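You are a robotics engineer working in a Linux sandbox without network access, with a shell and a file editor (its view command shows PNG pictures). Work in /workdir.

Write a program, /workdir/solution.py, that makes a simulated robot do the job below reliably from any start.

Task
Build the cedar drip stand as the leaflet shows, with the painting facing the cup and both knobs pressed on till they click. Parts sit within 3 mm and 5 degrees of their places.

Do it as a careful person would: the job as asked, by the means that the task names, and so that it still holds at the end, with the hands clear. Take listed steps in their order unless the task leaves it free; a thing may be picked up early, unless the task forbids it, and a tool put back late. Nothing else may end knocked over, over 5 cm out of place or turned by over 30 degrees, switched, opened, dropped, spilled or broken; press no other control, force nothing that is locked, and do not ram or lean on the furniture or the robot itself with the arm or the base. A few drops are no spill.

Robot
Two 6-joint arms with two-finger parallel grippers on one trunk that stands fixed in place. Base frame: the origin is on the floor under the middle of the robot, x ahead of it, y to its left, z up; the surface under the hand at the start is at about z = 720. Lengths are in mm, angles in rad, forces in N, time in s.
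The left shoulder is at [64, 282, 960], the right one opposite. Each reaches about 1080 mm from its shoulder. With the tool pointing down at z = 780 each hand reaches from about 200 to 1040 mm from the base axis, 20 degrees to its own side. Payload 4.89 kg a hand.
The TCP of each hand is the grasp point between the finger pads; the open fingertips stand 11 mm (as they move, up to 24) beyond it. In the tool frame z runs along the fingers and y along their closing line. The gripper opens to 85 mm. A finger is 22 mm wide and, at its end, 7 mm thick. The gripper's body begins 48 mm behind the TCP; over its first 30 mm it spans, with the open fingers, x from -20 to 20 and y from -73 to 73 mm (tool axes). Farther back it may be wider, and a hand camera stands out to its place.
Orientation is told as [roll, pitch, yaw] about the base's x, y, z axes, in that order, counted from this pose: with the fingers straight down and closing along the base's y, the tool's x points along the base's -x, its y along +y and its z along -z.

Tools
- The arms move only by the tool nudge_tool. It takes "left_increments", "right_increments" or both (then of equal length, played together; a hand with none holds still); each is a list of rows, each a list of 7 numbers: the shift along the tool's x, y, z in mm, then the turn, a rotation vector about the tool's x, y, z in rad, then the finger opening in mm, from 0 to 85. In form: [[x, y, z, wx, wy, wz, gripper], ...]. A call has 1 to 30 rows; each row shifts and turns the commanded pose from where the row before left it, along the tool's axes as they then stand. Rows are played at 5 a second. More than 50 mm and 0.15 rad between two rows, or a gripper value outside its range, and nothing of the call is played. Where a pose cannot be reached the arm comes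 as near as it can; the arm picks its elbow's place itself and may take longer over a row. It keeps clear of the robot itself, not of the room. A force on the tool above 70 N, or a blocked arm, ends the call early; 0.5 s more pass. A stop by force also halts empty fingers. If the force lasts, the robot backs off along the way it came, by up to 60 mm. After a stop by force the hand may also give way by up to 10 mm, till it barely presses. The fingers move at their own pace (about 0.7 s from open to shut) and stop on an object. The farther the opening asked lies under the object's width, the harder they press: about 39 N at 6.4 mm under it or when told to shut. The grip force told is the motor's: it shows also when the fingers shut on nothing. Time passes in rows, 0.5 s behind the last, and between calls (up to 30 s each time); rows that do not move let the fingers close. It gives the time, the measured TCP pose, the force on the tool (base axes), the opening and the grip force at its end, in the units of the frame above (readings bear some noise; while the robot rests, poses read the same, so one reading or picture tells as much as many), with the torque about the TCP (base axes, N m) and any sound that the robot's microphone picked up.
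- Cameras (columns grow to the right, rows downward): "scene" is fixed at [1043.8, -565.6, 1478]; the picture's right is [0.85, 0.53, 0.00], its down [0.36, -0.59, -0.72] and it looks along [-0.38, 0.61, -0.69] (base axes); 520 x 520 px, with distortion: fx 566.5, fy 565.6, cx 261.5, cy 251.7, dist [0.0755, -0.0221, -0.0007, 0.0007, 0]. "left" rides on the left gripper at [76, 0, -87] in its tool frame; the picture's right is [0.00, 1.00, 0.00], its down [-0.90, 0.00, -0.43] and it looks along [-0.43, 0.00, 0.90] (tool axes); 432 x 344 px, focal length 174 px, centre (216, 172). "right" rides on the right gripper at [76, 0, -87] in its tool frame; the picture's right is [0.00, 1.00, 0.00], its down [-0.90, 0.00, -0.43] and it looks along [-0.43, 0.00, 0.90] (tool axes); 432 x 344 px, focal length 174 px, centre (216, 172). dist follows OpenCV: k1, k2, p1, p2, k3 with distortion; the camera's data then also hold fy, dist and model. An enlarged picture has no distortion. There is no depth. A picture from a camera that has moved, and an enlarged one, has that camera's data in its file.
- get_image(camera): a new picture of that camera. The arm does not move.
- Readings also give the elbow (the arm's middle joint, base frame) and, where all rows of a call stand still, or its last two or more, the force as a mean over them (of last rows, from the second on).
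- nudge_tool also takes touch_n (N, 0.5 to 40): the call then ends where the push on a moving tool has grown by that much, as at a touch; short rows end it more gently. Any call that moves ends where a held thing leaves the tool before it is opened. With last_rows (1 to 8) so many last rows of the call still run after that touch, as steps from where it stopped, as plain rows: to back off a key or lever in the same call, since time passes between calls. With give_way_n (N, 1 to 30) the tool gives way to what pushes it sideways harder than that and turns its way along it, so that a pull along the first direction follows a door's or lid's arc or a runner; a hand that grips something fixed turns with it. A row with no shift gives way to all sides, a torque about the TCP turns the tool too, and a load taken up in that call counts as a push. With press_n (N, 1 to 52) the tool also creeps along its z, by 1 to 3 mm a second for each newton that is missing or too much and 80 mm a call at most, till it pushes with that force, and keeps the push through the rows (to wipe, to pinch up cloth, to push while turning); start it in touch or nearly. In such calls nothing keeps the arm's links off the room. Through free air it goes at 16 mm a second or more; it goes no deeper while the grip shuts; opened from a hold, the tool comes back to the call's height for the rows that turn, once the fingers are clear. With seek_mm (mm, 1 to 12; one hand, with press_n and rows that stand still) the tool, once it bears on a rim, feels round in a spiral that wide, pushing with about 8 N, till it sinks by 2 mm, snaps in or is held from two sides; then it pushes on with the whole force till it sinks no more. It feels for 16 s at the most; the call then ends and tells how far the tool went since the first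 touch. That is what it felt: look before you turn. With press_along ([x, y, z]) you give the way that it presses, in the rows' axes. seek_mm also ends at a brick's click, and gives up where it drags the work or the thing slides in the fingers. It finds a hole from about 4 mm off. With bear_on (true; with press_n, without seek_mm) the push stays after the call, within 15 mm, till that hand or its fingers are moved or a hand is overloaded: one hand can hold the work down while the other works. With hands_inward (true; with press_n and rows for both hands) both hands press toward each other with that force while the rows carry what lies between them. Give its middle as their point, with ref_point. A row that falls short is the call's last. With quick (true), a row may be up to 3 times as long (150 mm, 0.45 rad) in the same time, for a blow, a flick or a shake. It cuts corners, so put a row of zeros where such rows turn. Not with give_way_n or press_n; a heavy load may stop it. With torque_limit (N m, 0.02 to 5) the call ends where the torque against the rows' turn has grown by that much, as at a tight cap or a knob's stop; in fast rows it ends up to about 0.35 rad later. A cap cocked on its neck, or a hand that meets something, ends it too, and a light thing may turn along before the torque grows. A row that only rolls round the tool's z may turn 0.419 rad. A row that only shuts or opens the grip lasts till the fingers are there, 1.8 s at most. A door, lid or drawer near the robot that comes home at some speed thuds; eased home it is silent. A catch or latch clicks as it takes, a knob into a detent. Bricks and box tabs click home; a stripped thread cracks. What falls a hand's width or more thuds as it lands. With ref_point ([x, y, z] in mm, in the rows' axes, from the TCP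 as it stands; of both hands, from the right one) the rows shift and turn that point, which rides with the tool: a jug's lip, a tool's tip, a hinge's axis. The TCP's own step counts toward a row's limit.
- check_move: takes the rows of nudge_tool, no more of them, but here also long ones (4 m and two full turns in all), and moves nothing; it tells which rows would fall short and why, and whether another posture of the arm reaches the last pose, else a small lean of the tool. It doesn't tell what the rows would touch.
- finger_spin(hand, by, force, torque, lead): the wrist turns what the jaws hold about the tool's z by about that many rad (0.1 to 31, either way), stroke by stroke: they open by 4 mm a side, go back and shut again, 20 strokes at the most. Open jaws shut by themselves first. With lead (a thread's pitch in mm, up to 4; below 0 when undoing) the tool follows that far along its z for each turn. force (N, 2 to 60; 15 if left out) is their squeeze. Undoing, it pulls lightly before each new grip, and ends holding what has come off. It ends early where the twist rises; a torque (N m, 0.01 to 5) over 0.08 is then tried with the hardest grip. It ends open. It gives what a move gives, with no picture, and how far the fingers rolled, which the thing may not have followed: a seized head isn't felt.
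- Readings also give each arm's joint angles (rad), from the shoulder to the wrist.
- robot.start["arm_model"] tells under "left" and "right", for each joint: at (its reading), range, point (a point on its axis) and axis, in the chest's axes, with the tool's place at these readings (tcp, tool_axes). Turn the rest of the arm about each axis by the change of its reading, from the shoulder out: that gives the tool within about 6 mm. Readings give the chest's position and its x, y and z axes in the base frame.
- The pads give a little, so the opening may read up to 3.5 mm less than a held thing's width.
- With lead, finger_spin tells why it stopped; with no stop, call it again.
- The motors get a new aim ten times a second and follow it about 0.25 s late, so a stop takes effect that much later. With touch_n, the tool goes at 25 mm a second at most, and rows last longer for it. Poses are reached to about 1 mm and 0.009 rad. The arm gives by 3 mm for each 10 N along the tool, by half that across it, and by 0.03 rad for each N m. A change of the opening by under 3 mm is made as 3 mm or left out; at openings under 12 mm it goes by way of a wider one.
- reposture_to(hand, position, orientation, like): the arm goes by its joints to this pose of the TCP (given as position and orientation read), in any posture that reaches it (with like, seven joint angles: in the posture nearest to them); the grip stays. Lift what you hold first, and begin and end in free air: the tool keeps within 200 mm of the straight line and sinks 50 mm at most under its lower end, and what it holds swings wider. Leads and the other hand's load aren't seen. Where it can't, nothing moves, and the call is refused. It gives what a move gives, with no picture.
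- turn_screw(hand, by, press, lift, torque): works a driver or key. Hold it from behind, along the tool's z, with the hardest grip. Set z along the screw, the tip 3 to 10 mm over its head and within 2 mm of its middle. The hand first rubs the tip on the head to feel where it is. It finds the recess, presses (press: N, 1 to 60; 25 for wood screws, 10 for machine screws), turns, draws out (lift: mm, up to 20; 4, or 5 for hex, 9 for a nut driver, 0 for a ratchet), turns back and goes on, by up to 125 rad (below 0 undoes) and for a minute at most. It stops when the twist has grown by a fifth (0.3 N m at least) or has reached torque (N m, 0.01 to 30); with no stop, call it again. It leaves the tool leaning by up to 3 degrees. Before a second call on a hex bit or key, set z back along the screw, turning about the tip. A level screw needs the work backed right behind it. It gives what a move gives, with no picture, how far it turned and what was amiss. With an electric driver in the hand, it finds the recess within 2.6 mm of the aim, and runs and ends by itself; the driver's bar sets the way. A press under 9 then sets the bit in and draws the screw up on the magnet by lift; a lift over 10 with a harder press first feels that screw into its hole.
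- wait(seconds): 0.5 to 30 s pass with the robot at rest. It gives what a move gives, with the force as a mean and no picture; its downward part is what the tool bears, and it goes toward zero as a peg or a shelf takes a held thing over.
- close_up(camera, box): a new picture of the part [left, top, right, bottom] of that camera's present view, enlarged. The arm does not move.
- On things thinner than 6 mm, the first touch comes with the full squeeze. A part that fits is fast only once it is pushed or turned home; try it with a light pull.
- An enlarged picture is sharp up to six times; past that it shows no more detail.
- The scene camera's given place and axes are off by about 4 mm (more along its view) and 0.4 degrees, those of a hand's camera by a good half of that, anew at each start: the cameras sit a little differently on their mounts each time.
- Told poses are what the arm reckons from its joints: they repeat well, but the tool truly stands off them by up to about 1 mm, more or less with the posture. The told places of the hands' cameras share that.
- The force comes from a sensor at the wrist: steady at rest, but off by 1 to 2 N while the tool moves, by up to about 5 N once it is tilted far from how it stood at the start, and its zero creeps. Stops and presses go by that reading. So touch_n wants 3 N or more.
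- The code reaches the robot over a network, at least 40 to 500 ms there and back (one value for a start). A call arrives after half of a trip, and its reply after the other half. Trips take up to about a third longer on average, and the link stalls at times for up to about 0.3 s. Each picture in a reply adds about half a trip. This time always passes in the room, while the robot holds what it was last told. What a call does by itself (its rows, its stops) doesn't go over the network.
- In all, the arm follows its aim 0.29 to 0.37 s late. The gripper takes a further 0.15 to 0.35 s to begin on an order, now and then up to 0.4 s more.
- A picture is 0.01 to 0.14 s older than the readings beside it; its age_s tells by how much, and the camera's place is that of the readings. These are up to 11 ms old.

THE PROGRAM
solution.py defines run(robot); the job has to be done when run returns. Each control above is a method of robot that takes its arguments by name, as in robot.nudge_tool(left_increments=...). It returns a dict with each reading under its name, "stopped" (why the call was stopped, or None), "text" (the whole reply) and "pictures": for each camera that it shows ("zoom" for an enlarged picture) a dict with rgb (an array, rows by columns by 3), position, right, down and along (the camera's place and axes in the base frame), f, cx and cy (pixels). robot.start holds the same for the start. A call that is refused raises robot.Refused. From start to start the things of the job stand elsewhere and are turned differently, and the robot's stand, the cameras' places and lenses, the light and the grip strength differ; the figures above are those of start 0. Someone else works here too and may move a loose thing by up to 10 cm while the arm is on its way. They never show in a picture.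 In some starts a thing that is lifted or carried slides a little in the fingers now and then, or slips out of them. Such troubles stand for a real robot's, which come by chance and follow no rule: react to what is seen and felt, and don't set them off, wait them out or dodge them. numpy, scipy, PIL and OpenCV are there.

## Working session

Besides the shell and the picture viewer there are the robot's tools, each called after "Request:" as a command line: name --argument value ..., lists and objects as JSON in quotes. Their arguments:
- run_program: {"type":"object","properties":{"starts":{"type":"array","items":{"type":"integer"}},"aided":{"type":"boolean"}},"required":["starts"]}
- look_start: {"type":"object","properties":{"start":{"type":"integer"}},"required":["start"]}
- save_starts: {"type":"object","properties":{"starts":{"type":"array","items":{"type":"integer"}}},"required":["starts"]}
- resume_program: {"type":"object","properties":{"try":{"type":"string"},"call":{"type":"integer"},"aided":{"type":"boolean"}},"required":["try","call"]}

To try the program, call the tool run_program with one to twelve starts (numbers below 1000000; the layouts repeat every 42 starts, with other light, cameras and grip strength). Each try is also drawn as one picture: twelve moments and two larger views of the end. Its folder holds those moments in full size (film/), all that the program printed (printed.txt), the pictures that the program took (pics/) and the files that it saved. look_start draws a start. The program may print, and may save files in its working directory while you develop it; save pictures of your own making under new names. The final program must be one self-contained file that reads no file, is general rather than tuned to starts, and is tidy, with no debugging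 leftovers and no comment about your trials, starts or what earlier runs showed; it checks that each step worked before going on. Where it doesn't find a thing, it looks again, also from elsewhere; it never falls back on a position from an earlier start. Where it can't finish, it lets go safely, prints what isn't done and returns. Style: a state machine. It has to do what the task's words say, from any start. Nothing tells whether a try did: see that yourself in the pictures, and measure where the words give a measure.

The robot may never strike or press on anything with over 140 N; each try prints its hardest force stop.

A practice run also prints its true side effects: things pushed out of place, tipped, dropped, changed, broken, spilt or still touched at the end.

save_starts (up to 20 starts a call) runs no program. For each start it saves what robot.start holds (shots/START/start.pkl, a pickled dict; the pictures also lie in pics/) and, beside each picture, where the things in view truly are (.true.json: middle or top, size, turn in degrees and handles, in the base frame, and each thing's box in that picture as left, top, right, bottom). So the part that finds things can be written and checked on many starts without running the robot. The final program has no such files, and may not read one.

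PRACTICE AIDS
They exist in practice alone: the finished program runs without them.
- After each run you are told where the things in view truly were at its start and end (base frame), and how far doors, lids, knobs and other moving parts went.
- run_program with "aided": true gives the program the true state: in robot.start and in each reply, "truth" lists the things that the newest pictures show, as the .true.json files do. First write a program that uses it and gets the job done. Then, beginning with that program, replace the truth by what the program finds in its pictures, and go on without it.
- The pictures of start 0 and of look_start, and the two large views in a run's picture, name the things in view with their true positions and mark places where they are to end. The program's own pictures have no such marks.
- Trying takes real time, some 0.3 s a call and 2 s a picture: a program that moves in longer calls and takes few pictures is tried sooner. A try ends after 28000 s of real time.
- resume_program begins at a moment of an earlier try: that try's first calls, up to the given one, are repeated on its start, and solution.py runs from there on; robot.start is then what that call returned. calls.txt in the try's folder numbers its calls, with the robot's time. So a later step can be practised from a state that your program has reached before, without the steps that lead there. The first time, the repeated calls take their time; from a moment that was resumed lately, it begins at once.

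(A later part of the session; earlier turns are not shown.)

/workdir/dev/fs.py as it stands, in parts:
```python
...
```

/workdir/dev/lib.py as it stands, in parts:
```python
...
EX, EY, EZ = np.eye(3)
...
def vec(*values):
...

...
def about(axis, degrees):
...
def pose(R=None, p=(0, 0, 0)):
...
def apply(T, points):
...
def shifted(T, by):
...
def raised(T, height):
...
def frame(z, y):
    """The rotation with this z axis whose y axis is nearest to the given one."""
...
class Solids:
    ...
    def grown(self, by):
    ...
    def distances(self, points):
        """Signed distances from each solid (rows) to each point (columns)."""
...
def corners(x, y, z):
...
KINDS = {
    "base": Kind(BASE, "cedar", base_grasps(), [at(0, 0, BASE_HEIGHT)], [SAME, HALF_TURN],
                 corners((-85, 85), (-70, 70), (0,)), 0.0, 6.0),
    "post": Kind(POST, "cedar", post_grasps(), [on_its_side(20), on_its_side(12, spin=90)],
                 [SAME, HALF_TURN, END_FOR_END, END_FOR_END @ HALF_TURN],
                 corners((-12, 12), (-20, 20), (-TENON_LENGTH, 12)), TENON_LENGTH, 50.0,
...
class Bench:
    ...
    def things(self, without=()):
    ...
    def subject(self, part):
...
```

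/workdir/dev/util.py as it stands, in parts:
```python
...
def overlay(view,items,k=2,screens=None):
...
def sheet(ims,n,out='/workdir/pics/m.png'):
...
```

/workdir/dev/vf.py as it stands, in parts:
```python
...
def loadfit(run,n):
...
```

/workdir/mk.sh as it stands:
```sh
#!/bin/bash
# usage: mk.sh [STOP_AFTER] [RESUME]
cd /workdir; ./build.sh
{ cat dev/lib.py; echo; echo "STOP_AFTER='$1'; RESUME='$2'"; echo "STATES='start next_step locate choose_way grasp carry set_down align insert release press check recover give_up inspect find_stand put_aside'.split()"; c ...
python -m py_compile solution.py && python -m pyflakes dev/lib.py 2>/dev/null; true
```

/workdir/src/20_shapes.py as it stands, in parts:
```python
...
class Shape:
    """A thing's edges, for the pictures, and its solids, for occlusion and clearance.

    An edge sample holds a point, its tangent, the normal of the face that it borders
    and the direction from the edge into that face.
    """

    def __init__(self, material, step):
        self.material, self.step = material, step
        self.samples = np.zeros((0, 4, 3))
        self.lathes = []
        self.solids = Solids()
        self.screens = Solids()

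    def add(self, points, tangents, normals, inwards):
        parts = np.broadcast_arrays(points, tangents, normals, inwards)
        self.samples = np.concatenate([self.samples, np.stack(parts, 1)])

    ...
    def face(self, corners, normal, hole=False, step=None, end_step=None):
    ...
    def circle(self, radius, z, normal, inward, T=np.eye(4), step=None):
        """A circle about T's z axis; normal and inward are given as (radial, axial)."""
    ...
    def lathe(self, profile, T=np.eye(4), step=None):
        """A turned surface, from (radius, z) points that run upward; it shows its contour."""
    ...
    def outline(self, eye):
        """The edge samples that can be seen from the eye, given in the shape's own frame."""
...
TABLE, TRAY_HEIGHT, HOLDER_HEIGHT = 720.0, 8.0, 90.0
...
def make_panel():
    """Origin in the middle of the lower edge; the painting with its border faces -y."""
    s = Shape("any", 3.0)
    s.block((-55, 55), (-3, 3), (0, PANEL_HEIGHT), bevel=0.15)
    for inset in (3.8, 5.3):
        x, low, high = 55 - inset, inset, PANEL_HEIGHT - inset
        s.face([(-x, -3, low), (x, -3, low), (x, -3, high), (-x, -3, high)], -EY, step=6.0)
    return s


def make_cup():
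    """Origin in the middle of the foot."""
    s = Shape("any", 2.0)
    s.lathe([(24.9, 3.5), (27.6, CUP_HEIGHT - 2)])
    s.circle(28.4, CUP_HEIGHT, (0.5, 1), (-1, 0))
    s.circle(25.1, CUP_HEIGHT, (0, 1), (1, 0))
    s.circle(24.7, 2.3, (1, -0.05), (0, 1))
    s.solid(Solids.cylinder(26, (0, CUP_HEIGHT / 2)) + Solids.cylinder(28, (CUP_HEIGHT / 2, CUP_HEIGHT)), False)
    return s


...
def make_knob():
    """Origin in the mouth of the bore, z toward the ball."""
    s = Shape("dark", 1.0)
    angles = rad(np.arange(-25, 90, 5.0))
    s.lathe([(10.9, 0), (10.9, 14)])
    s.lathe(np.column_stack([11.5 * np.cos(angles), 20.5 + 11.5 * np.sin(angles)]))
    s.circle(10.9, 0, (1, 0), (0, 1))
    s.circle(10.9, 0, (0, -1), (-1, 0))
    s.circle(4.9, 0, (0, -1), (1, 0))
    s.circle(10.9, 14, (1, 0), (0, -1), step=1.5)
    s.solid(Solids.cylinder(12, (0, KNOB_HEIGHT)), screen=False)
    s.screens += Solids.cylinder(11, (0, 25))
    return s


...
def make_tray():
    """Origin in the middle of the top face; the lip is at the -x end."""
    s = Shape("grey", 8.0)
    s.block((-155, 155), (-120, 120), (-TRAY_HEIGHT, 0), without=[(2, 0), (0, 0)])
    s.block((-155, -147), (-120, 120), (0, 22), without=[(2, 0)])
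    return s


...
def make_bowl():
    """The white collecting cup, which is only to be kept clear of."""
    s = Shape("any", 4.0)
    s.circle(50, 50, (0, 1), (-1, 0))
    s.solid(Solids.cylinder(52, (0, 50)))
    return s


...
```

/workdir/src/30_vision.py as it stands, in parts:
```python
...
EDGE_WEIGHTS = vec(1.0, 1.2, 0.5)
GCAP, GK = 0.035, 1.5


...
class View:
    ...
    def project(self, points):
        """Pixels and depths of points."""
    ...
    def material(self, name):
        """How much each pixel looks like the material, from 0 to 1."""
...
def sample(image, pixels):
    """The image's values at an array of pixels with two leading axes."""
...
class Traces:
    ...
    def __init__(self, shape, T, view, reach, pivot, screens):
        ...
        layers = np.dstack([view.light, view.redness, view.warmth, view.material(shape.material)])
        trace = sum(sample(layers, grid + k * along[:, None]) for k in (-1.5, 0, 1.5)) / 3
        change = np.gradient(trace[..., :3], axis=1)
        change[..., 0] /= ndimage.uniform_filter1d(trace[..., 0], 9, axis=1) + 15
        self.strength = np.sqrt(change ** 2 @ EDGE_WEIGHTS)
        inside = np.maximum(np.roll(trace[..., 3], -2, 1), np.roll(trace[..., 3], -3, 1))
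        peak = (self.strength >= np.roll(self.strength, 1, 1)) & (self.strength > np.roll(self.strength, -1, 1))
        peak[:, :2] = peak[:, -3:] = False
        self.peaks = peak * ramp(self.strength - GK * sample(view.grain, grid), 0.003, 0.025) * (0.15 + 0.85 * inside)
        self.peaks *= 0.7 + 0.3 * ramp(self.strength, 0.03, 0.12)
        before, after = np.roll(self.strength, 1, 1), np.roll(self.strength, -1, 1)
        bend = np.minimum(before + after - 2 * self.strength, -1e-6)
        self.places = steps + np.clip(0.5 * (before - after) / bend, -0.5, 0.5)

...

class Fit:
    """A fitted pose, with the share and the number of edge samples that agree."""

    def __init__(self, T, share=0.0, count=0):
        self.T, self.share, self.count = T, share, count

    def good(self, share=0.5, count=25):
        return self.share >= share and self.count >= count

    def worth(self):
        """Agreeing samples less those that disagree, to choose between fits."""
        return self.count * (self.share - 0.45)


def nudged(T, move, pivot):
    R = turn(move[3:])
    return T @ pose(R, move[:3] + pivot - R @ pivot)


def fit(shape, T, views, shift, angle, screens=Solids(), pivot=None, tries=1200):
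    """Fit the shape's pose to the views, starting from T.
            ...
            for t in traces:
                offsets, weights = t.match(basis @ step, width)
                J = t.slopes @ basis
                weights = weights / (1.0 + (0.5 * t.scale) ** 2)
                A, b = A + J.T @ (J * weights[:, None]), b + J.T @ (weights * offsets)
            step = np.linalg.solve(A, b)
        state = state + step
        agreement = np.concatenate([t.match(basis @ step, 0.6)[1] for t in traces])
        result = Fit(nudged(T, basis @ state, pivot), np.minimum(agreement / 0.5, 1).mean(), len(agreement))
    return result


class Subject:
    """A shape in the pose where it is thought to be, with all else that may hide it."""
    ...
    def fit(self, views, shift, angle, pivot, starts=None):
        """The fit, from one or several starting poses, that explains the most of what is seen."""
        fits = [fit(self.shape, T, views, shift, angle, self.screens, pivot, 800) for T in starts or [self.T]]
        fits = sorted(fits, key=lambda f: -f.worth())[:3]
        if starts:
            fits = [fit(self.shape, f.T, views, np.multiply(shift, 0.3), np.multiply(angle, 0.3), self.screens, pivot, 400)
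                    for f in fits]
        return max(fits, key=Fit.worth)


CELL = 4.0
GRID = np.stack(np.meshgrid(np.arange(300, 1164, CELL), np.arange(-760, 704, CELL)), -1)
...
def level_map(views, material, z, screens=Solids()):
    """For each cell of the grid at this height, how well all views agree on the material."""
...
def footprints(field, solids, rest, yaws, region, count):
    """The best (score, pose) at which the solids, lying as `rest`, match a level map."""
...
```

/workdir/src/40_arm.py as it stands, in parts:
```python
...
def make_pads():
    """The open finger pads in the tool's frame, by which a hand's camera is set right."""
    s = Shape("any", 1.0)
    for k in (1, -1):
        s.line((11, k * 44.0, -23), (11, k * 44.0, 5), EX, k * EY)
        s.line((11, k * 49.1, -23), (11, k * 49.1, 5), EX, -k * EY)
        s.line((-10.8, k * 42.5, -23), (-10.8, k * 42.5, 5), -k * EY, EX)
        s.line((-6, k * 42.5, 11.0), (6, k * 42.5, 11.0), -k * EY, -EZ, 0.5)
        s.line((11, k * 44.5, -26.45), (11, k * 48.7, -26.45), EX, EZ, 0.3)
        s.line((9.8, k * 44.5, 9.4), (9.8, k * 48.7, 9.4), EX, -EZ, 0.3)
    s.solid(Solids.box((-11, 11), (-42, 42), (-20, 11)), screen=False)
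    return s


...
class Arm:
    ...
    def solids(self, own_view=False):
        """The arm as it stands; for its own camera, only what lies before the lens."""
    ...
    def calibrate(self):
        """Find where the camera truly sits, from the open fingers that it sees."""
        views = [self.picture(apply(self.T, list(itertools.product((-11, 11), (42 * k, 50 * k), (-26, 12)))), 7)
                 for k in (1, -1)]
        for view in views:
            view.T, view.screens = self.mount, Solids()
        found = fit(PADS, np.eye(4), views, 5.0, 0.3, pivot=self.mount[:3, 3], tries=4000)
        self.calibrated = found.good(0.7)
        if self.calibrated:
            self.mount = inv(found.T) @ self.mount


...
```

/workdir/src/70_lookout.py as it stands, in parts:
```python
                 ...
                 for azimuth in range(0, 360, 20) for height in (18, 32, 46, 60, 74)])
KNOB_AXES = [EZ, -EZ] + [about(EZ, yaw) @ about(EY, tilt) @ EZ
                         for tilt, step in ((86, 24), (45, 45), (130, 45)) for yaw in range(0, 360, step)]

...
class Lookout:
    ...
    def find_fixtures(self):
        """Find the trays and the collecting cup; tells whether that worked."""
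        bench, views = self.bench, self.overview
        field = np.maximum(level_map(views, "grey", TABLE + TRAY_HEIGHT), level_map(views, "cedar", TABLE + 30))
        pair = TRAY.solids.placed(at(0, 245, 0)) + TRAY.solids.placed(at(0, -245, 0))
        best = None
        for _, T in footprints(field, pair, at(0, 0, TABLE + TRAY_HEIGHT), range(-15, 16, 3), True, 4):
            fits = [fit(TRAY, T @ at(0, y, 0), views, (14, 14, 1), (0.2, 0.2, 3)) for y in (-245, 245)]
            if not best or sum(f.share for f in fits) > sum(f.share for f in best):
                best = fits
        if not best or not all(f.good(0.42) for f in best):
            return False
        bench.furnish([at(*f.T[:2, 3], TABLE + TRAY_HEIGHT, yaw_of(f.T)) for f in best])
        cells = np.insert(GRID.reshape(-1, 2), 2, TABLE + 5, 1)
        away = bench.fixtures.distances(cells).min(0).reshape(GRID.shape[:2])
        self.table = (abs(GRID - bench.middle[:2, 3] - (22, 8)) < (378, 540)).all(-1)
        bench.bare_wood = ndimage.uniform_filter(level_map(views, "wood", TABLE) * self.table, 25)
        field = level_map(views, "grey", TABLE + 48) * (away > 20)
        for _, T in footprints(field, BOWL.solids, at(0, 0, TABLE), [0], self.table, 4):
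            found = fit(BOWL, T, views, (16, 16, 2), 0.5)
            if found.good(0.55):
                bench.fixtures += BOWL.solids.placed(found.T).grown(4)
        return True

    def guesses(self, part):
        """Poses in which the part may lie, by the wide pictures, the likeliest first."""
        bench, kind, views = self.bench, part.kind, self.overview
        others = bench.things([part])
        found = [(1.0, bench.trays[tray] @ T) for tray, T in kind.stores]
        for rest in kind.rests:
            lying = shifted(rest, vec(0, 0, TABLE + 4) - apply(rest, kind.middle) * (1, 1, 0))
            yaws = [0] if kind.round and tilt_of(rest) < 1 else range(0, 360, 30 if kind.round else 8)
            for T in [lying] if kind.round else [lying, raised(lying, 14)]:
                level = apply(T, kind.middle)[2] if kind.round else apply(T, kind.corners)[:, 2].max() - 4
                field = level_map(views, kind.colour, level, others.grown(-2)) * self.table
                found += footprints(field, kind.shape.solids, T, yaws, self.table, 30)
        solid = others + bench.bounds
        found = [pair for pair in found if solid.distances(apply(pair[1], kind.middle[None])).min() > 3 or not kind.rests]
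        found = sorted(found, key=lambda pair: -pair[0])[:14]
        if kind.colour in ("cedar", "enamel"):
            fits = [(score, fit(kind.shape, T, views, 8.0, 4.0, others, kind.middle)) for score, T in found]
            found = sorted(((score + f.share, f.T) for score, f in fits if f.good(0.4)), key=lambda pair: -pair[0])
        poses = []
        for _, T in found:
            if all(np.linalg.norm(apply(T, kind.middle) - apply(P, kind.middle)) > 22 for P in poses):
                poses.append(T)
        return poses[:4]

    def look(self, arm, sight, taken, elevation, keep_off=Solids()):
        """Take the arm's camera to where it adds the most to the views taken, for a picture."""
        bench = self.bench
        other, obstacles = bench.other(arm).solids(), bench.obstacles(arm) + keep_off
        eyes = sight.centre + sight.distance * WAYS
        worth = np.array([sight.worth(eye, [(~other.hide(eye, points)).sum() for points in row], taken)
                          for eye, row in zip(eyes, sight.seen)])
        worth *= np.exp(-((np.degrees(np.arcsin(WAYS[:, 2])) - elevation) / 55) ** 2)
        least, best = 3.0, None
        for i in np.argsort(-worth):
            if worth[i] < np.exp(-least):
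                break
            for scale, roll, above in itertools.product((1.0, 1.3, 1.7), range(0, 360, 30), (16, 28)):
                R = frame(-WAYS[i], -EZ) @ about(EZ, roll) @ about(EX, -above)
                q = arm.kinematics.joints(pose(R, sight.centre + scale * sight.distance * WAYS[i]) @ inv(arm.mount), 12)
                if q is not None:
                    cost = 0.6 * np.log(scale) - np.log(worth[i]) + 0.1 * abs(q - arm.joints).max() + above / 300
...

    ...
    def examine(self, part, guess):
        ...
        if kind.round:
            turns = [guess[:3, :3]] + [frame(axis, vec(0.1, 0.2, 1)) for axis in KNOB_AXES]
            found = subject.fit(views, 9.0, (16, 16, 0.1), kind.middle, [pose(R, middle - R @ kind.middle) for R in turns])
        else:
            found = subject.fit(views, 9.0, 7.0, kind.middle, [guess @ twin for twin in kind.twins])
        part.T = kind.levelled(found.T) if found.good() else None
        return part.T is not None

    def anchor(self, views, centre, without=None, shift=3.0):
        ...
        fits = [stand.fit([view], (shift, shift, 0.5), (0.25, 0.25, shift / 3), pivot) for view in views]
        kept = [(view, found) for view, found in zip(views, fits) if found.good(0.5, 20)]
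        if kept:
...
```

View /workdir/pics/m.png

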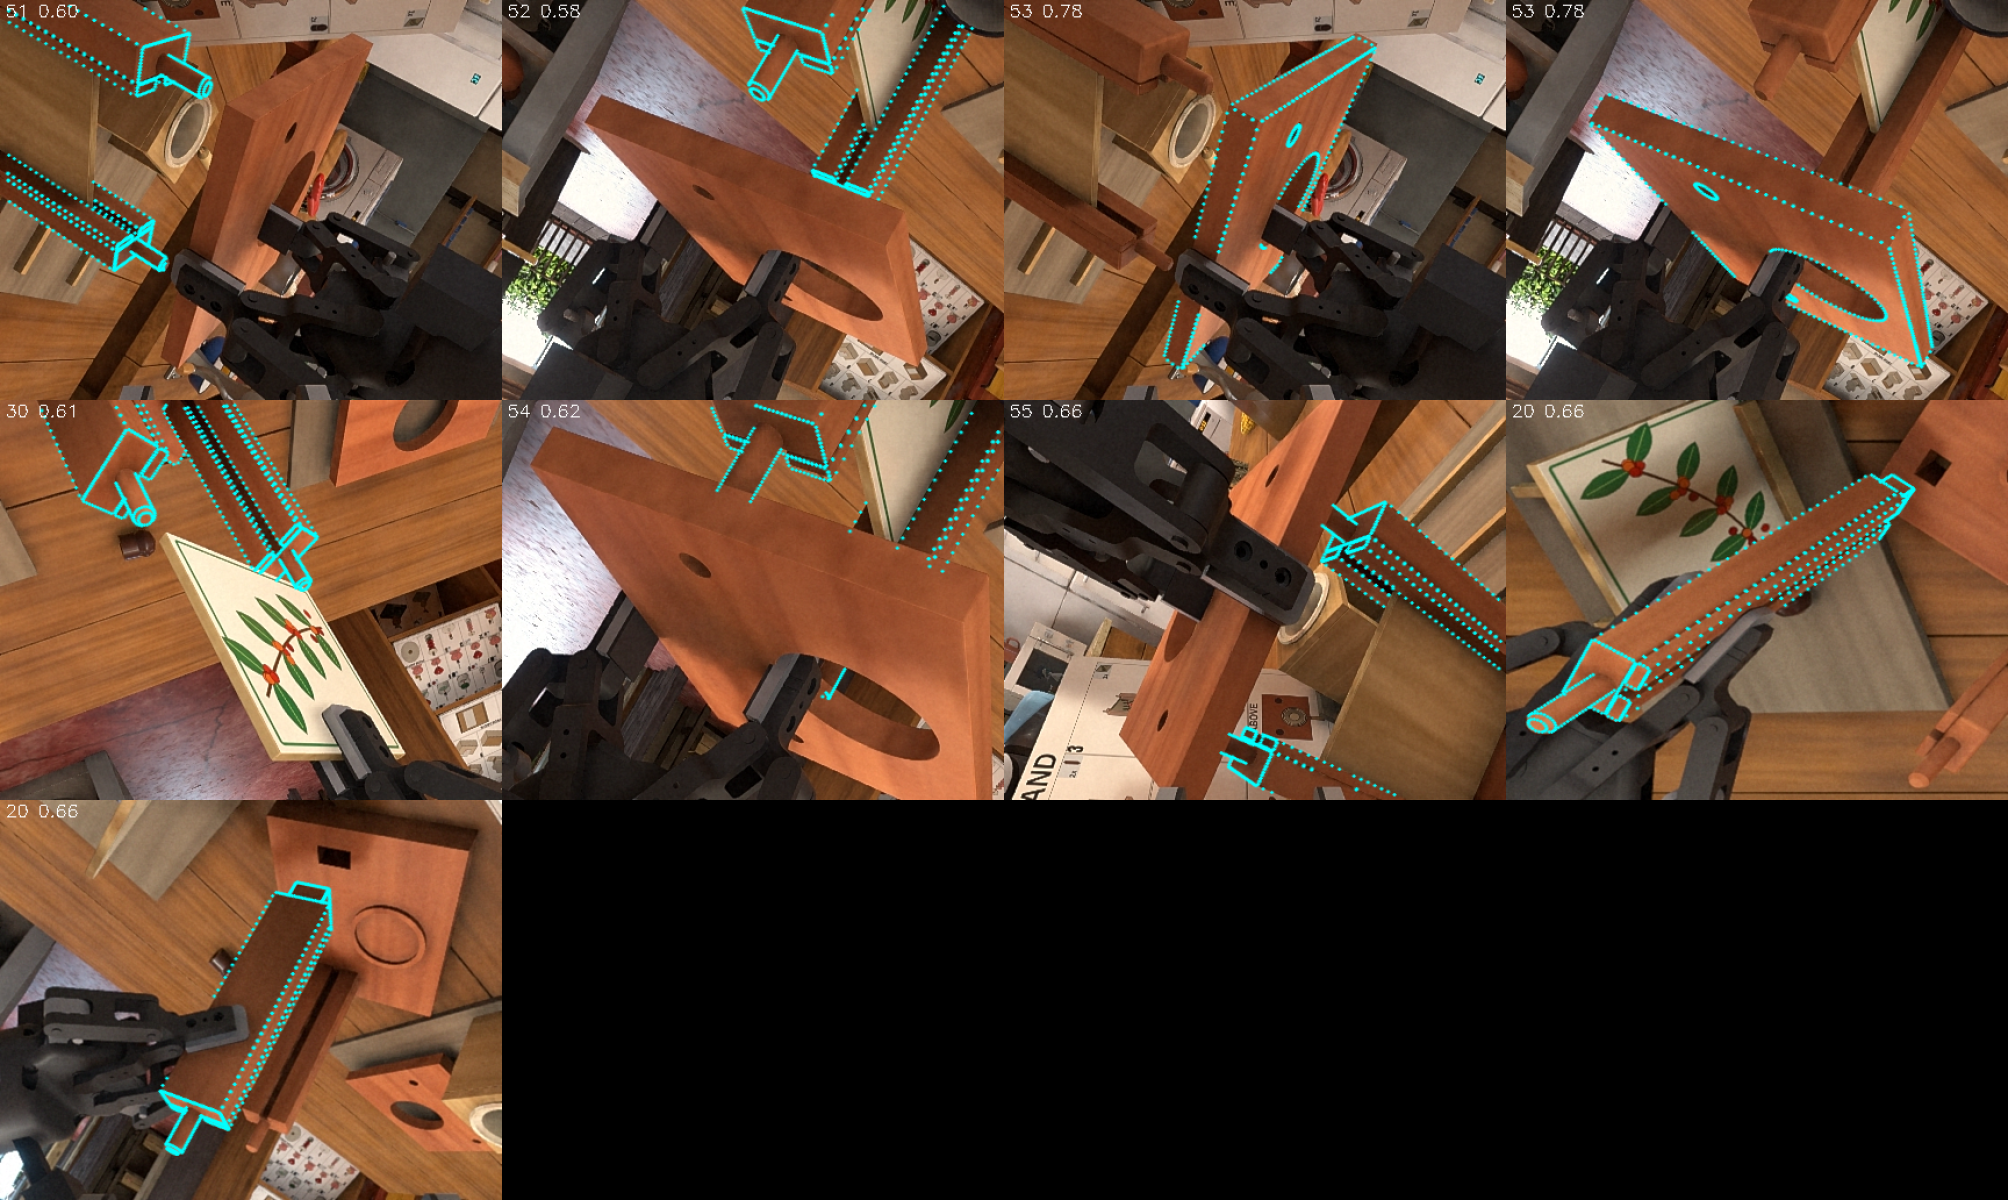

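```bash
cd /workdir; git init -q 2>/dev/null; git add -A src dev/*.py mk.sh build.sh >/dev/null 2>&1; git -c user.name=a -c user.email=a@b commit -qm draft; python - <<'E'
p='src/20_shapes.py'; s=open(p).read()
s=s.replace('''    and the direction from the edge into that face.
    """

    def __init__(self, material, step):
        self.material, self.step = material, step
''','''    and the direction from the edge into that face. At least the share `least` of the
    samples has to show in a picture for the thing to count as seen.
    """

    def __init__(self, material, step, least=0.42):
        self.material, self.step, self.least = material, step, least
''')
s=s.replace('s = Shape("any", 3.0)','s = Shape("any", 3.0, 0.55)')
s=s.replace('''    s = Shape("any", 2.0)
    s.lathe([(24.9''','''    s = Shape("any", 2.0, 0.65)
    s.lathe([(24.9''')
s=s.replace('s = Shape("dark", 1.0)','s = Shape("dark", 1.0, 0.58)')
s=s.replace('''    s = Shape("any", 2.0)
    s.circle(28, 4.2''','''    s = Shape("any", 2.0, 0.5)
    s.circle(28, 4.2''')
s=s.replace('s = Shape("grey", 8.0)','s = Shape("grey", 8.0, 0.35)')
s=s.replace('s = Shape("any", 4.0)','s = Shape("any", 4.0, 0.55)')
open(p,'w').write(s)

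p='src/30_vision.py'; s=open(p).read()
s=s.replace("GCAP, GK = 0.035, 1.5\n","").replace("GCAP)","0.035)").replace("GK * sample","1.2 * sample")
old=s[s.index('class Fit:'):s.index('def nudged')]
new='''class Fit:
    """A fitted pose, with the share and the number of edge samples that agree."""

    def __init__(self, T, share=0.0, count=0, least=1.0):
        self.T, self.share, self.count = T, share, count
        self.good = share >= least and count >= 20

    def worth(self):
        """Agreeing samples less those that disagree, to choose between fits."""
        return self.count * (self.share - 0.38)


'''
s=s.replace(old,new)
s=s.replace('''        result = Fit(nudged(T, basis @ state, pivot), np.minimum(agreement / 0.5, 1).mean(), len(agreement))''','''        share = np.minimum(agreement / 0.5, 1).mean()
        result = Fit(nudged(T, basis @ state, pivot), share, len(agreement), shape.least)''')
s=s.replace("key=lambda f: -f.worth())[:3]","key=lambda f: -f.worth())[:5]")
s+='''

def blobs(field, inner, outer, region, count):
    """The best (score, place) at which a level map has a round patch with nothing like it around."""
    ticks = np.arange(-outer - 12, outer + 13, CELL)
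    offsets = ticks + 1j * ticks[:, None]
    ring = (abs(offsets) >= outer) & (abs(offsets) <= outer + 12)
    masks = [abs(offsets) <= inner] + [ring & (np.angle(offsets, True) % 360 // 60 == k) for k in range(6)]
    inside, *around = (cv2.filter2D(field, -1, np.float32(mask / mask.sum())) for mask in masks)
    scores = (inside - 0.6 * np.mean(around, 0) - 0.4 * np.max(around, 0)) * region
    peaks = np.argwhere((scores == cv2.dilate(scores, np.ones((7, 7)))) & (scores > 0.05))
    return [(scores[i, j], GRID[i, j]) for i, j in sorted(peaks, key=lambda peak: -scores[tuple(peak)])[:count]]


def thickest(views, material, near):
    """The point, close to the given one, around which the views show the most of the material."""
    offsets = np.array(list(itertools.product(np.arange(-15, 16, 1.5), repeat=3)))
    score = -(offsets ** 2).sum(1) / 4000
    for view in views:
        blurred = cv2.GaussianBlur(view.material(material), (0, 0), 7 * view.f / view.project(near)[1])
        score = score + sample(blurred, view.project(near + offsets)[0][None])[0]
    return near + offsets[score.argmax()]
'''
open(p,'w').write(s)

p='src/40_arm.py'; s=open(p).read()
s=s.replace("self.calibrated = found.good(0.7)","self.calibrated = found.good")
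s=s.replace('s = Shape("any", 1.0)','s = Shape("any", 1.0, 0.65)')
open(p,'w').write(s)

p='src/70_lookout.py'; s=open(p).read()
s=s.replace("all(f.good(0.42) for f in best)","all(f.good for f in best)").replace("found.good(0.55)","found.good").replace("found.good(0.5, 20)","found.good").replace("found.good()","found.good")
old=s[s.index('    def guesses'):s.index('    def look(')]
new='''    def traces_of(self, kind, others):
        """(Score, pose) for the places where the wide pictures show a part's colour and outline."""
        found = []
        for rest in kind.rests:
            lying = shifted(rest, vec(0, 0, TABLE + 4) - apply(rest, kind.middle) * (1, 1, 0))
            if kind.round:
                field = level_map(self.overview, kind.colour, apply(lying, kind.middle)[2], others.grown(-2))
                radius = kind.corners[:, 0].max()
                patches = blobs(field, radius, 4 * round(0.36 * radius + 1), self.table, 12)
                return [(score, shifted(lying, (*place, 0))) for score, place in patches]
            for T in (lying, raised(lying, 14)):
                field = level_map(self.overview, kind.colour, apply(T, kind.corners)[:, 2].max() - 4, others.grown(-2))
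                found += footprints(field * self.table, kind.shape.solids, T, range(0, 360, 8), self.table, 30)
        return found

    def guesses(self, part):
        """Poses in which the part may lie, by the wide pictures, the likeliest first."""
        bench, kind = self.bench, part.kind
        others = bench.things([part])
        found = [(1.0, bench.trays[tray] @ T) for tray, T in kind.stores] + self.traces_of(kind, others)
        taken = sum((p.solids() for p in bench.parts if p.T is not None and p is not part), bench.bounds)
        found = [pair for pair in found if taken.distances(apply(pair[1], kind.middle[None])).min() > 1]
        found = sorted(found, key=lambda pair: -pair[0])[:14]
        if kind.colour == "cedar":
            fits = [(score, fit(kind.shape, T, self.overview, 8.0, 4.0, others, kind.middle)) for score, T in found]
            found = sorted(((score + 2 * f.share, f.T) for score, f in fits if f.share > 0.25), key=lambda pair: -pair[0])
        poses = []
        for _, T in found:
            if all(np.linalg.norm(apply(T, kind.middle) - apply(P, kind.middle)) > 22 for P in poses):
                poses.append(T)
        return poses[:4]

'''
s=s.replace(old,new)
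s=s.replace('''            turns = [guess[:3, :3]] + [frame(axis, vec(0.1, 0.2, 1)) for axis in KNOB_AXES]
            found = subject.fit(views, 9.0, (16, 16, 0.1), kind.middle, [pose(R, middle - R @ kind.middle) for R in turns])
''','''            turns = [guess[:3, :3]] + [frame(axis, vec(0.1, 0.2, 1)) for axis in ROUND_AXES]
            centres = middle, thickest(views, kind.colour, middle)
            starts = [pose(R, centre - R @ kind.middle) for R in turns for centre in centres]
            found = subject.fit(views, kind.middle[2] / 5 + 2, (14, 14, 0.1), kind.middle, starts)
''').replace("KNOB_AXES = [EZ, -EZ] + [about(EZ, yaw) @ about(EY, tilt) @ EZ\n                         for","ROUND_AXES = [EZ, -EZ] + [about(EZ, yaw) @ about(EY, tilt) @ EZ\n                          for")
open(p,'w').write(s)
E
./build.sh; cd dev; cat > k3.py <<'E'
from vf import *
for n in (72,60,38,71):
    d=loadfit('008_start1',n); kind=KINDS[d['name']]; guess=d['T']; middle=apply(guess,kind.middle); views=d['views']
    turns = [guess[:3, :3]] + [frame(axis, vec(0.1, 0.2, 1)) for axis in ROUND_AXES]
    centres = middle, thickest(views, kind.colour, middle)
    starts = [pose(R, centre - R @ kind.middle) for R in turns for centre in centres]
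    import time; t=time.time()
    f=Subject(kind.shape,guess,d['screens']).fit(views, kind.middle[2]/5+2, (14, 14, 0.1), kind.middle, starts)
    print(n,centres,apply(f.T,kind.middle),f.T[:3,2],f.share,time.time()-t)
E
python k3.py; python fs.py 1 2 3 6 7 & python fs.py 9 11 13 17 19; wait
```

```text
72 (array([852.,  48., 740.]), array([852.,  51., 734.])) [853.14  51.5  731.44] [0.06 1.   0.08] 0.6200647006563879 3.6760342121124268
60 (array([ 736., -108.,  740.]), array([ 737.5, -112.5,  740. ])) [ 739.08 -112.    739.86] [0.96 0.26 0.11] 0.9122255642279171 3.69400954246521
38 (array([580.56, 466.44, 746.12]), array([583.56, 461.94, 731.12])) [580.61 464.39 753.45] [-0.    0.22  0.98] 0.9706990782092975 4.137100696563721
71 (array([1048.,  620.,  740.]), array([1058.5,  635. ,  755. ])) [1054.51  637.08  753.21] [ 0.01 -0.01  1.  ] 0.2937552523419761 3.6245837211608887
9 True [780.5   31.03 720.  ] yaw -0.92 z [  0.   0. 100.] 11 2.3s
    base [1, 263]    first post [1, 2]    second post [2]    panel [1]    top board [2, 264, 38, 23]    sock [1]    cup [5, 583, 211, 200]    first knob [4, 8, 487, 280]    second knob [8, 487, 280, 616] 27.0s
11 True [755.59  27.63 720.  ] yaw 2.25 z [  0.   0. 100.] 11 2.0s
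    base [0, 240]    first post [0, 1]    second post [1]    panel [1]    top board [2, 22, 25]    sock [0]    cup [8, 353, 243, 651]    first knob [2, 7, 390, 279]    second knob [7, 390, 279, 339] 26.6s
13 True [ 680.53 -116.94  720.  ] yaw 1.37 z [  0.   0. 100.] 11 2.2s
    base [1, 242, 22]    first post [0, 1, 339]    second post [1, 339]    panel [0]    top board [1, 226, 61]    sock [1]    cup [5, 177, 237, 574]    first knob [2, 8, 332, 470]    second knob [8, 332, 470, 457] 27.6s
17 True [ 690.96 -122.77  720.  ] yaw -0.69 z [  0.   0. 100.] 11 2.7s
    base [0, 259, 21]    first post [0, 0, 372]    second post [0, 372]    panel [0]    top board [1, 258, 48]    sock [0]    cup [4, 662, 267, 304]    first knob [8, 2, 225, 570]    second knob [2, 225, 570, 269] 28.1s
19 True [ 735.31 -115.22  720.  ] yaw -0.10 z [  0.   0. 100.] 11 2.5s
    base [1, 249]    first post [0, 0]    second post [0]    panel [0]    top board [1, 280, 49]    sock [1]    cup [4, 96, 93, 320]    first knob [2, 5, 482, 428]    second knob [5, 482, 428, 364] 29.0s
1 True [698.19  81.31 720.  ] yaw 0.75 z [  0.   0. 100.] 12 2.5s
    base [0, 257]    first post [0, 0]    second post [0]    panel [0]    top board [0, 258, 77]    sock [0]    cup [9, 251, 595, 631]    first knob [2, 8, 306, 254]    second knob [8, 306, 254, 468] 26.8s
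2 True [ 778.23 -118.54  720.  ] yaw -0.72 z [  0.   0. 100.] 12 1.7s
    base [1, 242]    first post [1, 2, 576]    second post [2, 571, 631]    panel [1]    top board [1, 244, 49]    sock [1]    cup [6, 640, 256, 303]    first knob [11, 5, 179, 629]    second knob [5, 179, 629, 104] 27.3s
3 True [778.97  21.59 720.  ] yaw -0.41 z [  0.   0. 100.] 11 2.0s
    base [0, 242]    first post [1, 1]    second post [1]    panel [0]    top board [1, 240]    sock [0]    cup [5, 615, 208, 365]    first knob [3, 14, 125, 330]    second knob [14, 125, 330, 653] 27.4s
6 True [792.4   25.35 720.  ] yaw -1.58 z [  0.   0. 100.] 11 2.3s
    base [0, 240]    first post [0, 0]    second post [0]    panel [0]    top board [0, 21, 120, 50]    sock [1]    cup [6, 695, 303, 720]    first knob [3, 9, 397]    second knob [9, 397] 27.3s
7 True [834.41 -66.8  720.  ] yaw -0.05 z [  0.   0. 100.] 11 2.3s
    base [3, 240, 21]    first post [5, 2]    second post [2, 500, 514]    panel [2]    top board [3, 241, 23, 48]    sock [2]    cup [9, 609, 233, 199]    first knob [4, 9, 149, 208]    second knob [9, 149, 208, 198] 31.1sbash: git: command not found
```

```bash
cd /workdir/dev; cat >> k3.py <<'E'
    if n==72:
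        sheet([overlay(v,[(kind.shape,f.T)],2) for v in views],2)
        for v in views:
            g=fit(kind.shape,f.T,[v],1.,1.,d['screens'],kind.middle,0); print(g.share,apply(g.T,kind.middle))
        break
E
python k3.py
```

```text
72 (array([852.,  48., 740.]), array([852.,  51., 734.])) [853.14  51.5  731.44] [0.06 1.   0.08] 0.6200647006563879 3.6797289848327637
0.7873977578479053 [853.21  51.51 731.5 ]
0.5663381794603518 [852.87  51.56 731.34]
```

View /workdir/pics/m.png

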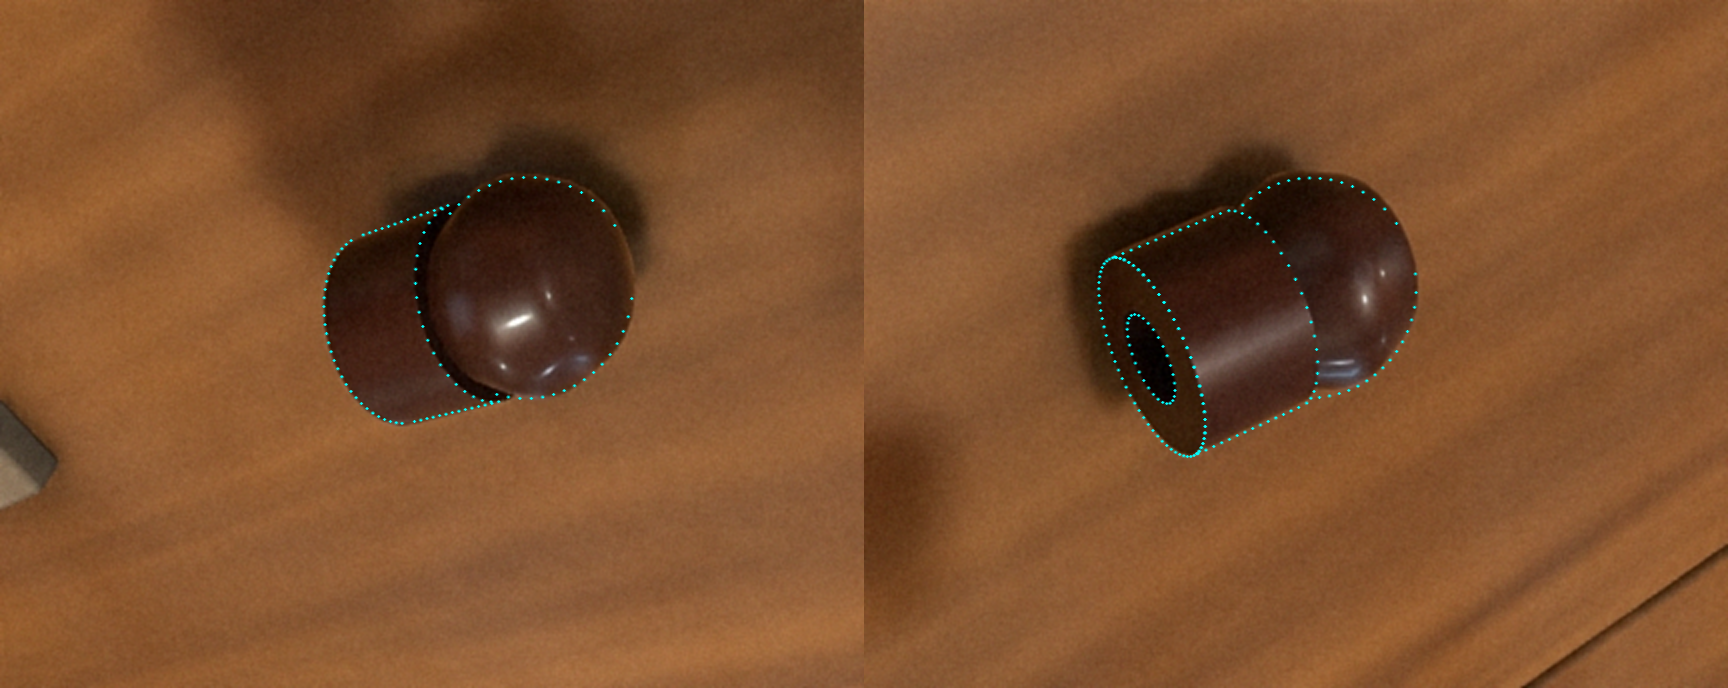

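```bash
cd /workdir/dev; python vf.py 008_start1 40 41 43 44 45 12 34; sed -n '/align \[cup/,/insert \[cup/p' ../runs/008_start1/log.txt | cut -c1-120
```

```text
== align [cup] call 172 cpu 84
  174 t=455.2 nudge r n=29  p=[474.5  33.2 972.1] F=[-0.1 -1.4  0.4] o=36.0  
   fit#40 stand views 1 share 0.73 n 160 moved [-0.3  -0.06  0.02] [-0.02 -0.01 -0.37] 0.1s
   fit#41 stand views 1 share 0.00 n 0 moved [-0.  0. -0.] [0. 0. 0.] 0.0s
   fit#42 cup views 1 share 0.98 n 201 moved [-0.46 -0.01 -0.2 ] [ 0.26 -0.11  0.  ] 0.2s
  176 t=456.6 nudge l n=1  p=[650.6  99.5 836.6] F=[-0.7  0.2 -0.8] o=55.2  
  177 t=458.7 nudge l n=7 {'touch_n': 5.0} p=[650.4  99.7 809.4] F=[-0.6  0.7 -1. ] o=55.2  
  180 t=466.3 nudge r n=16  p=[546.1   4.6 944.7] F=[-0.4 -1.1  0.7] o=36.0  
   fit#43 stand views 1 share 0.65 n 65 moved [ 0.13 -0.32  0.01] [-0.01 -0.    0.07] 0.0s
   fit#44 stand views 1 share 0.81 n 141 moved [-0.31 -0.1  -0.05] [ 0.   -0.04  0.02] 0.1s
   fit#45 cup views 2 share 0.96 n 294 moved [ 0.01 -0.64 -0.64] [-0.11  0.03 -0.  ] 0.0s
== insert [cup] call 181 cpu 90
```

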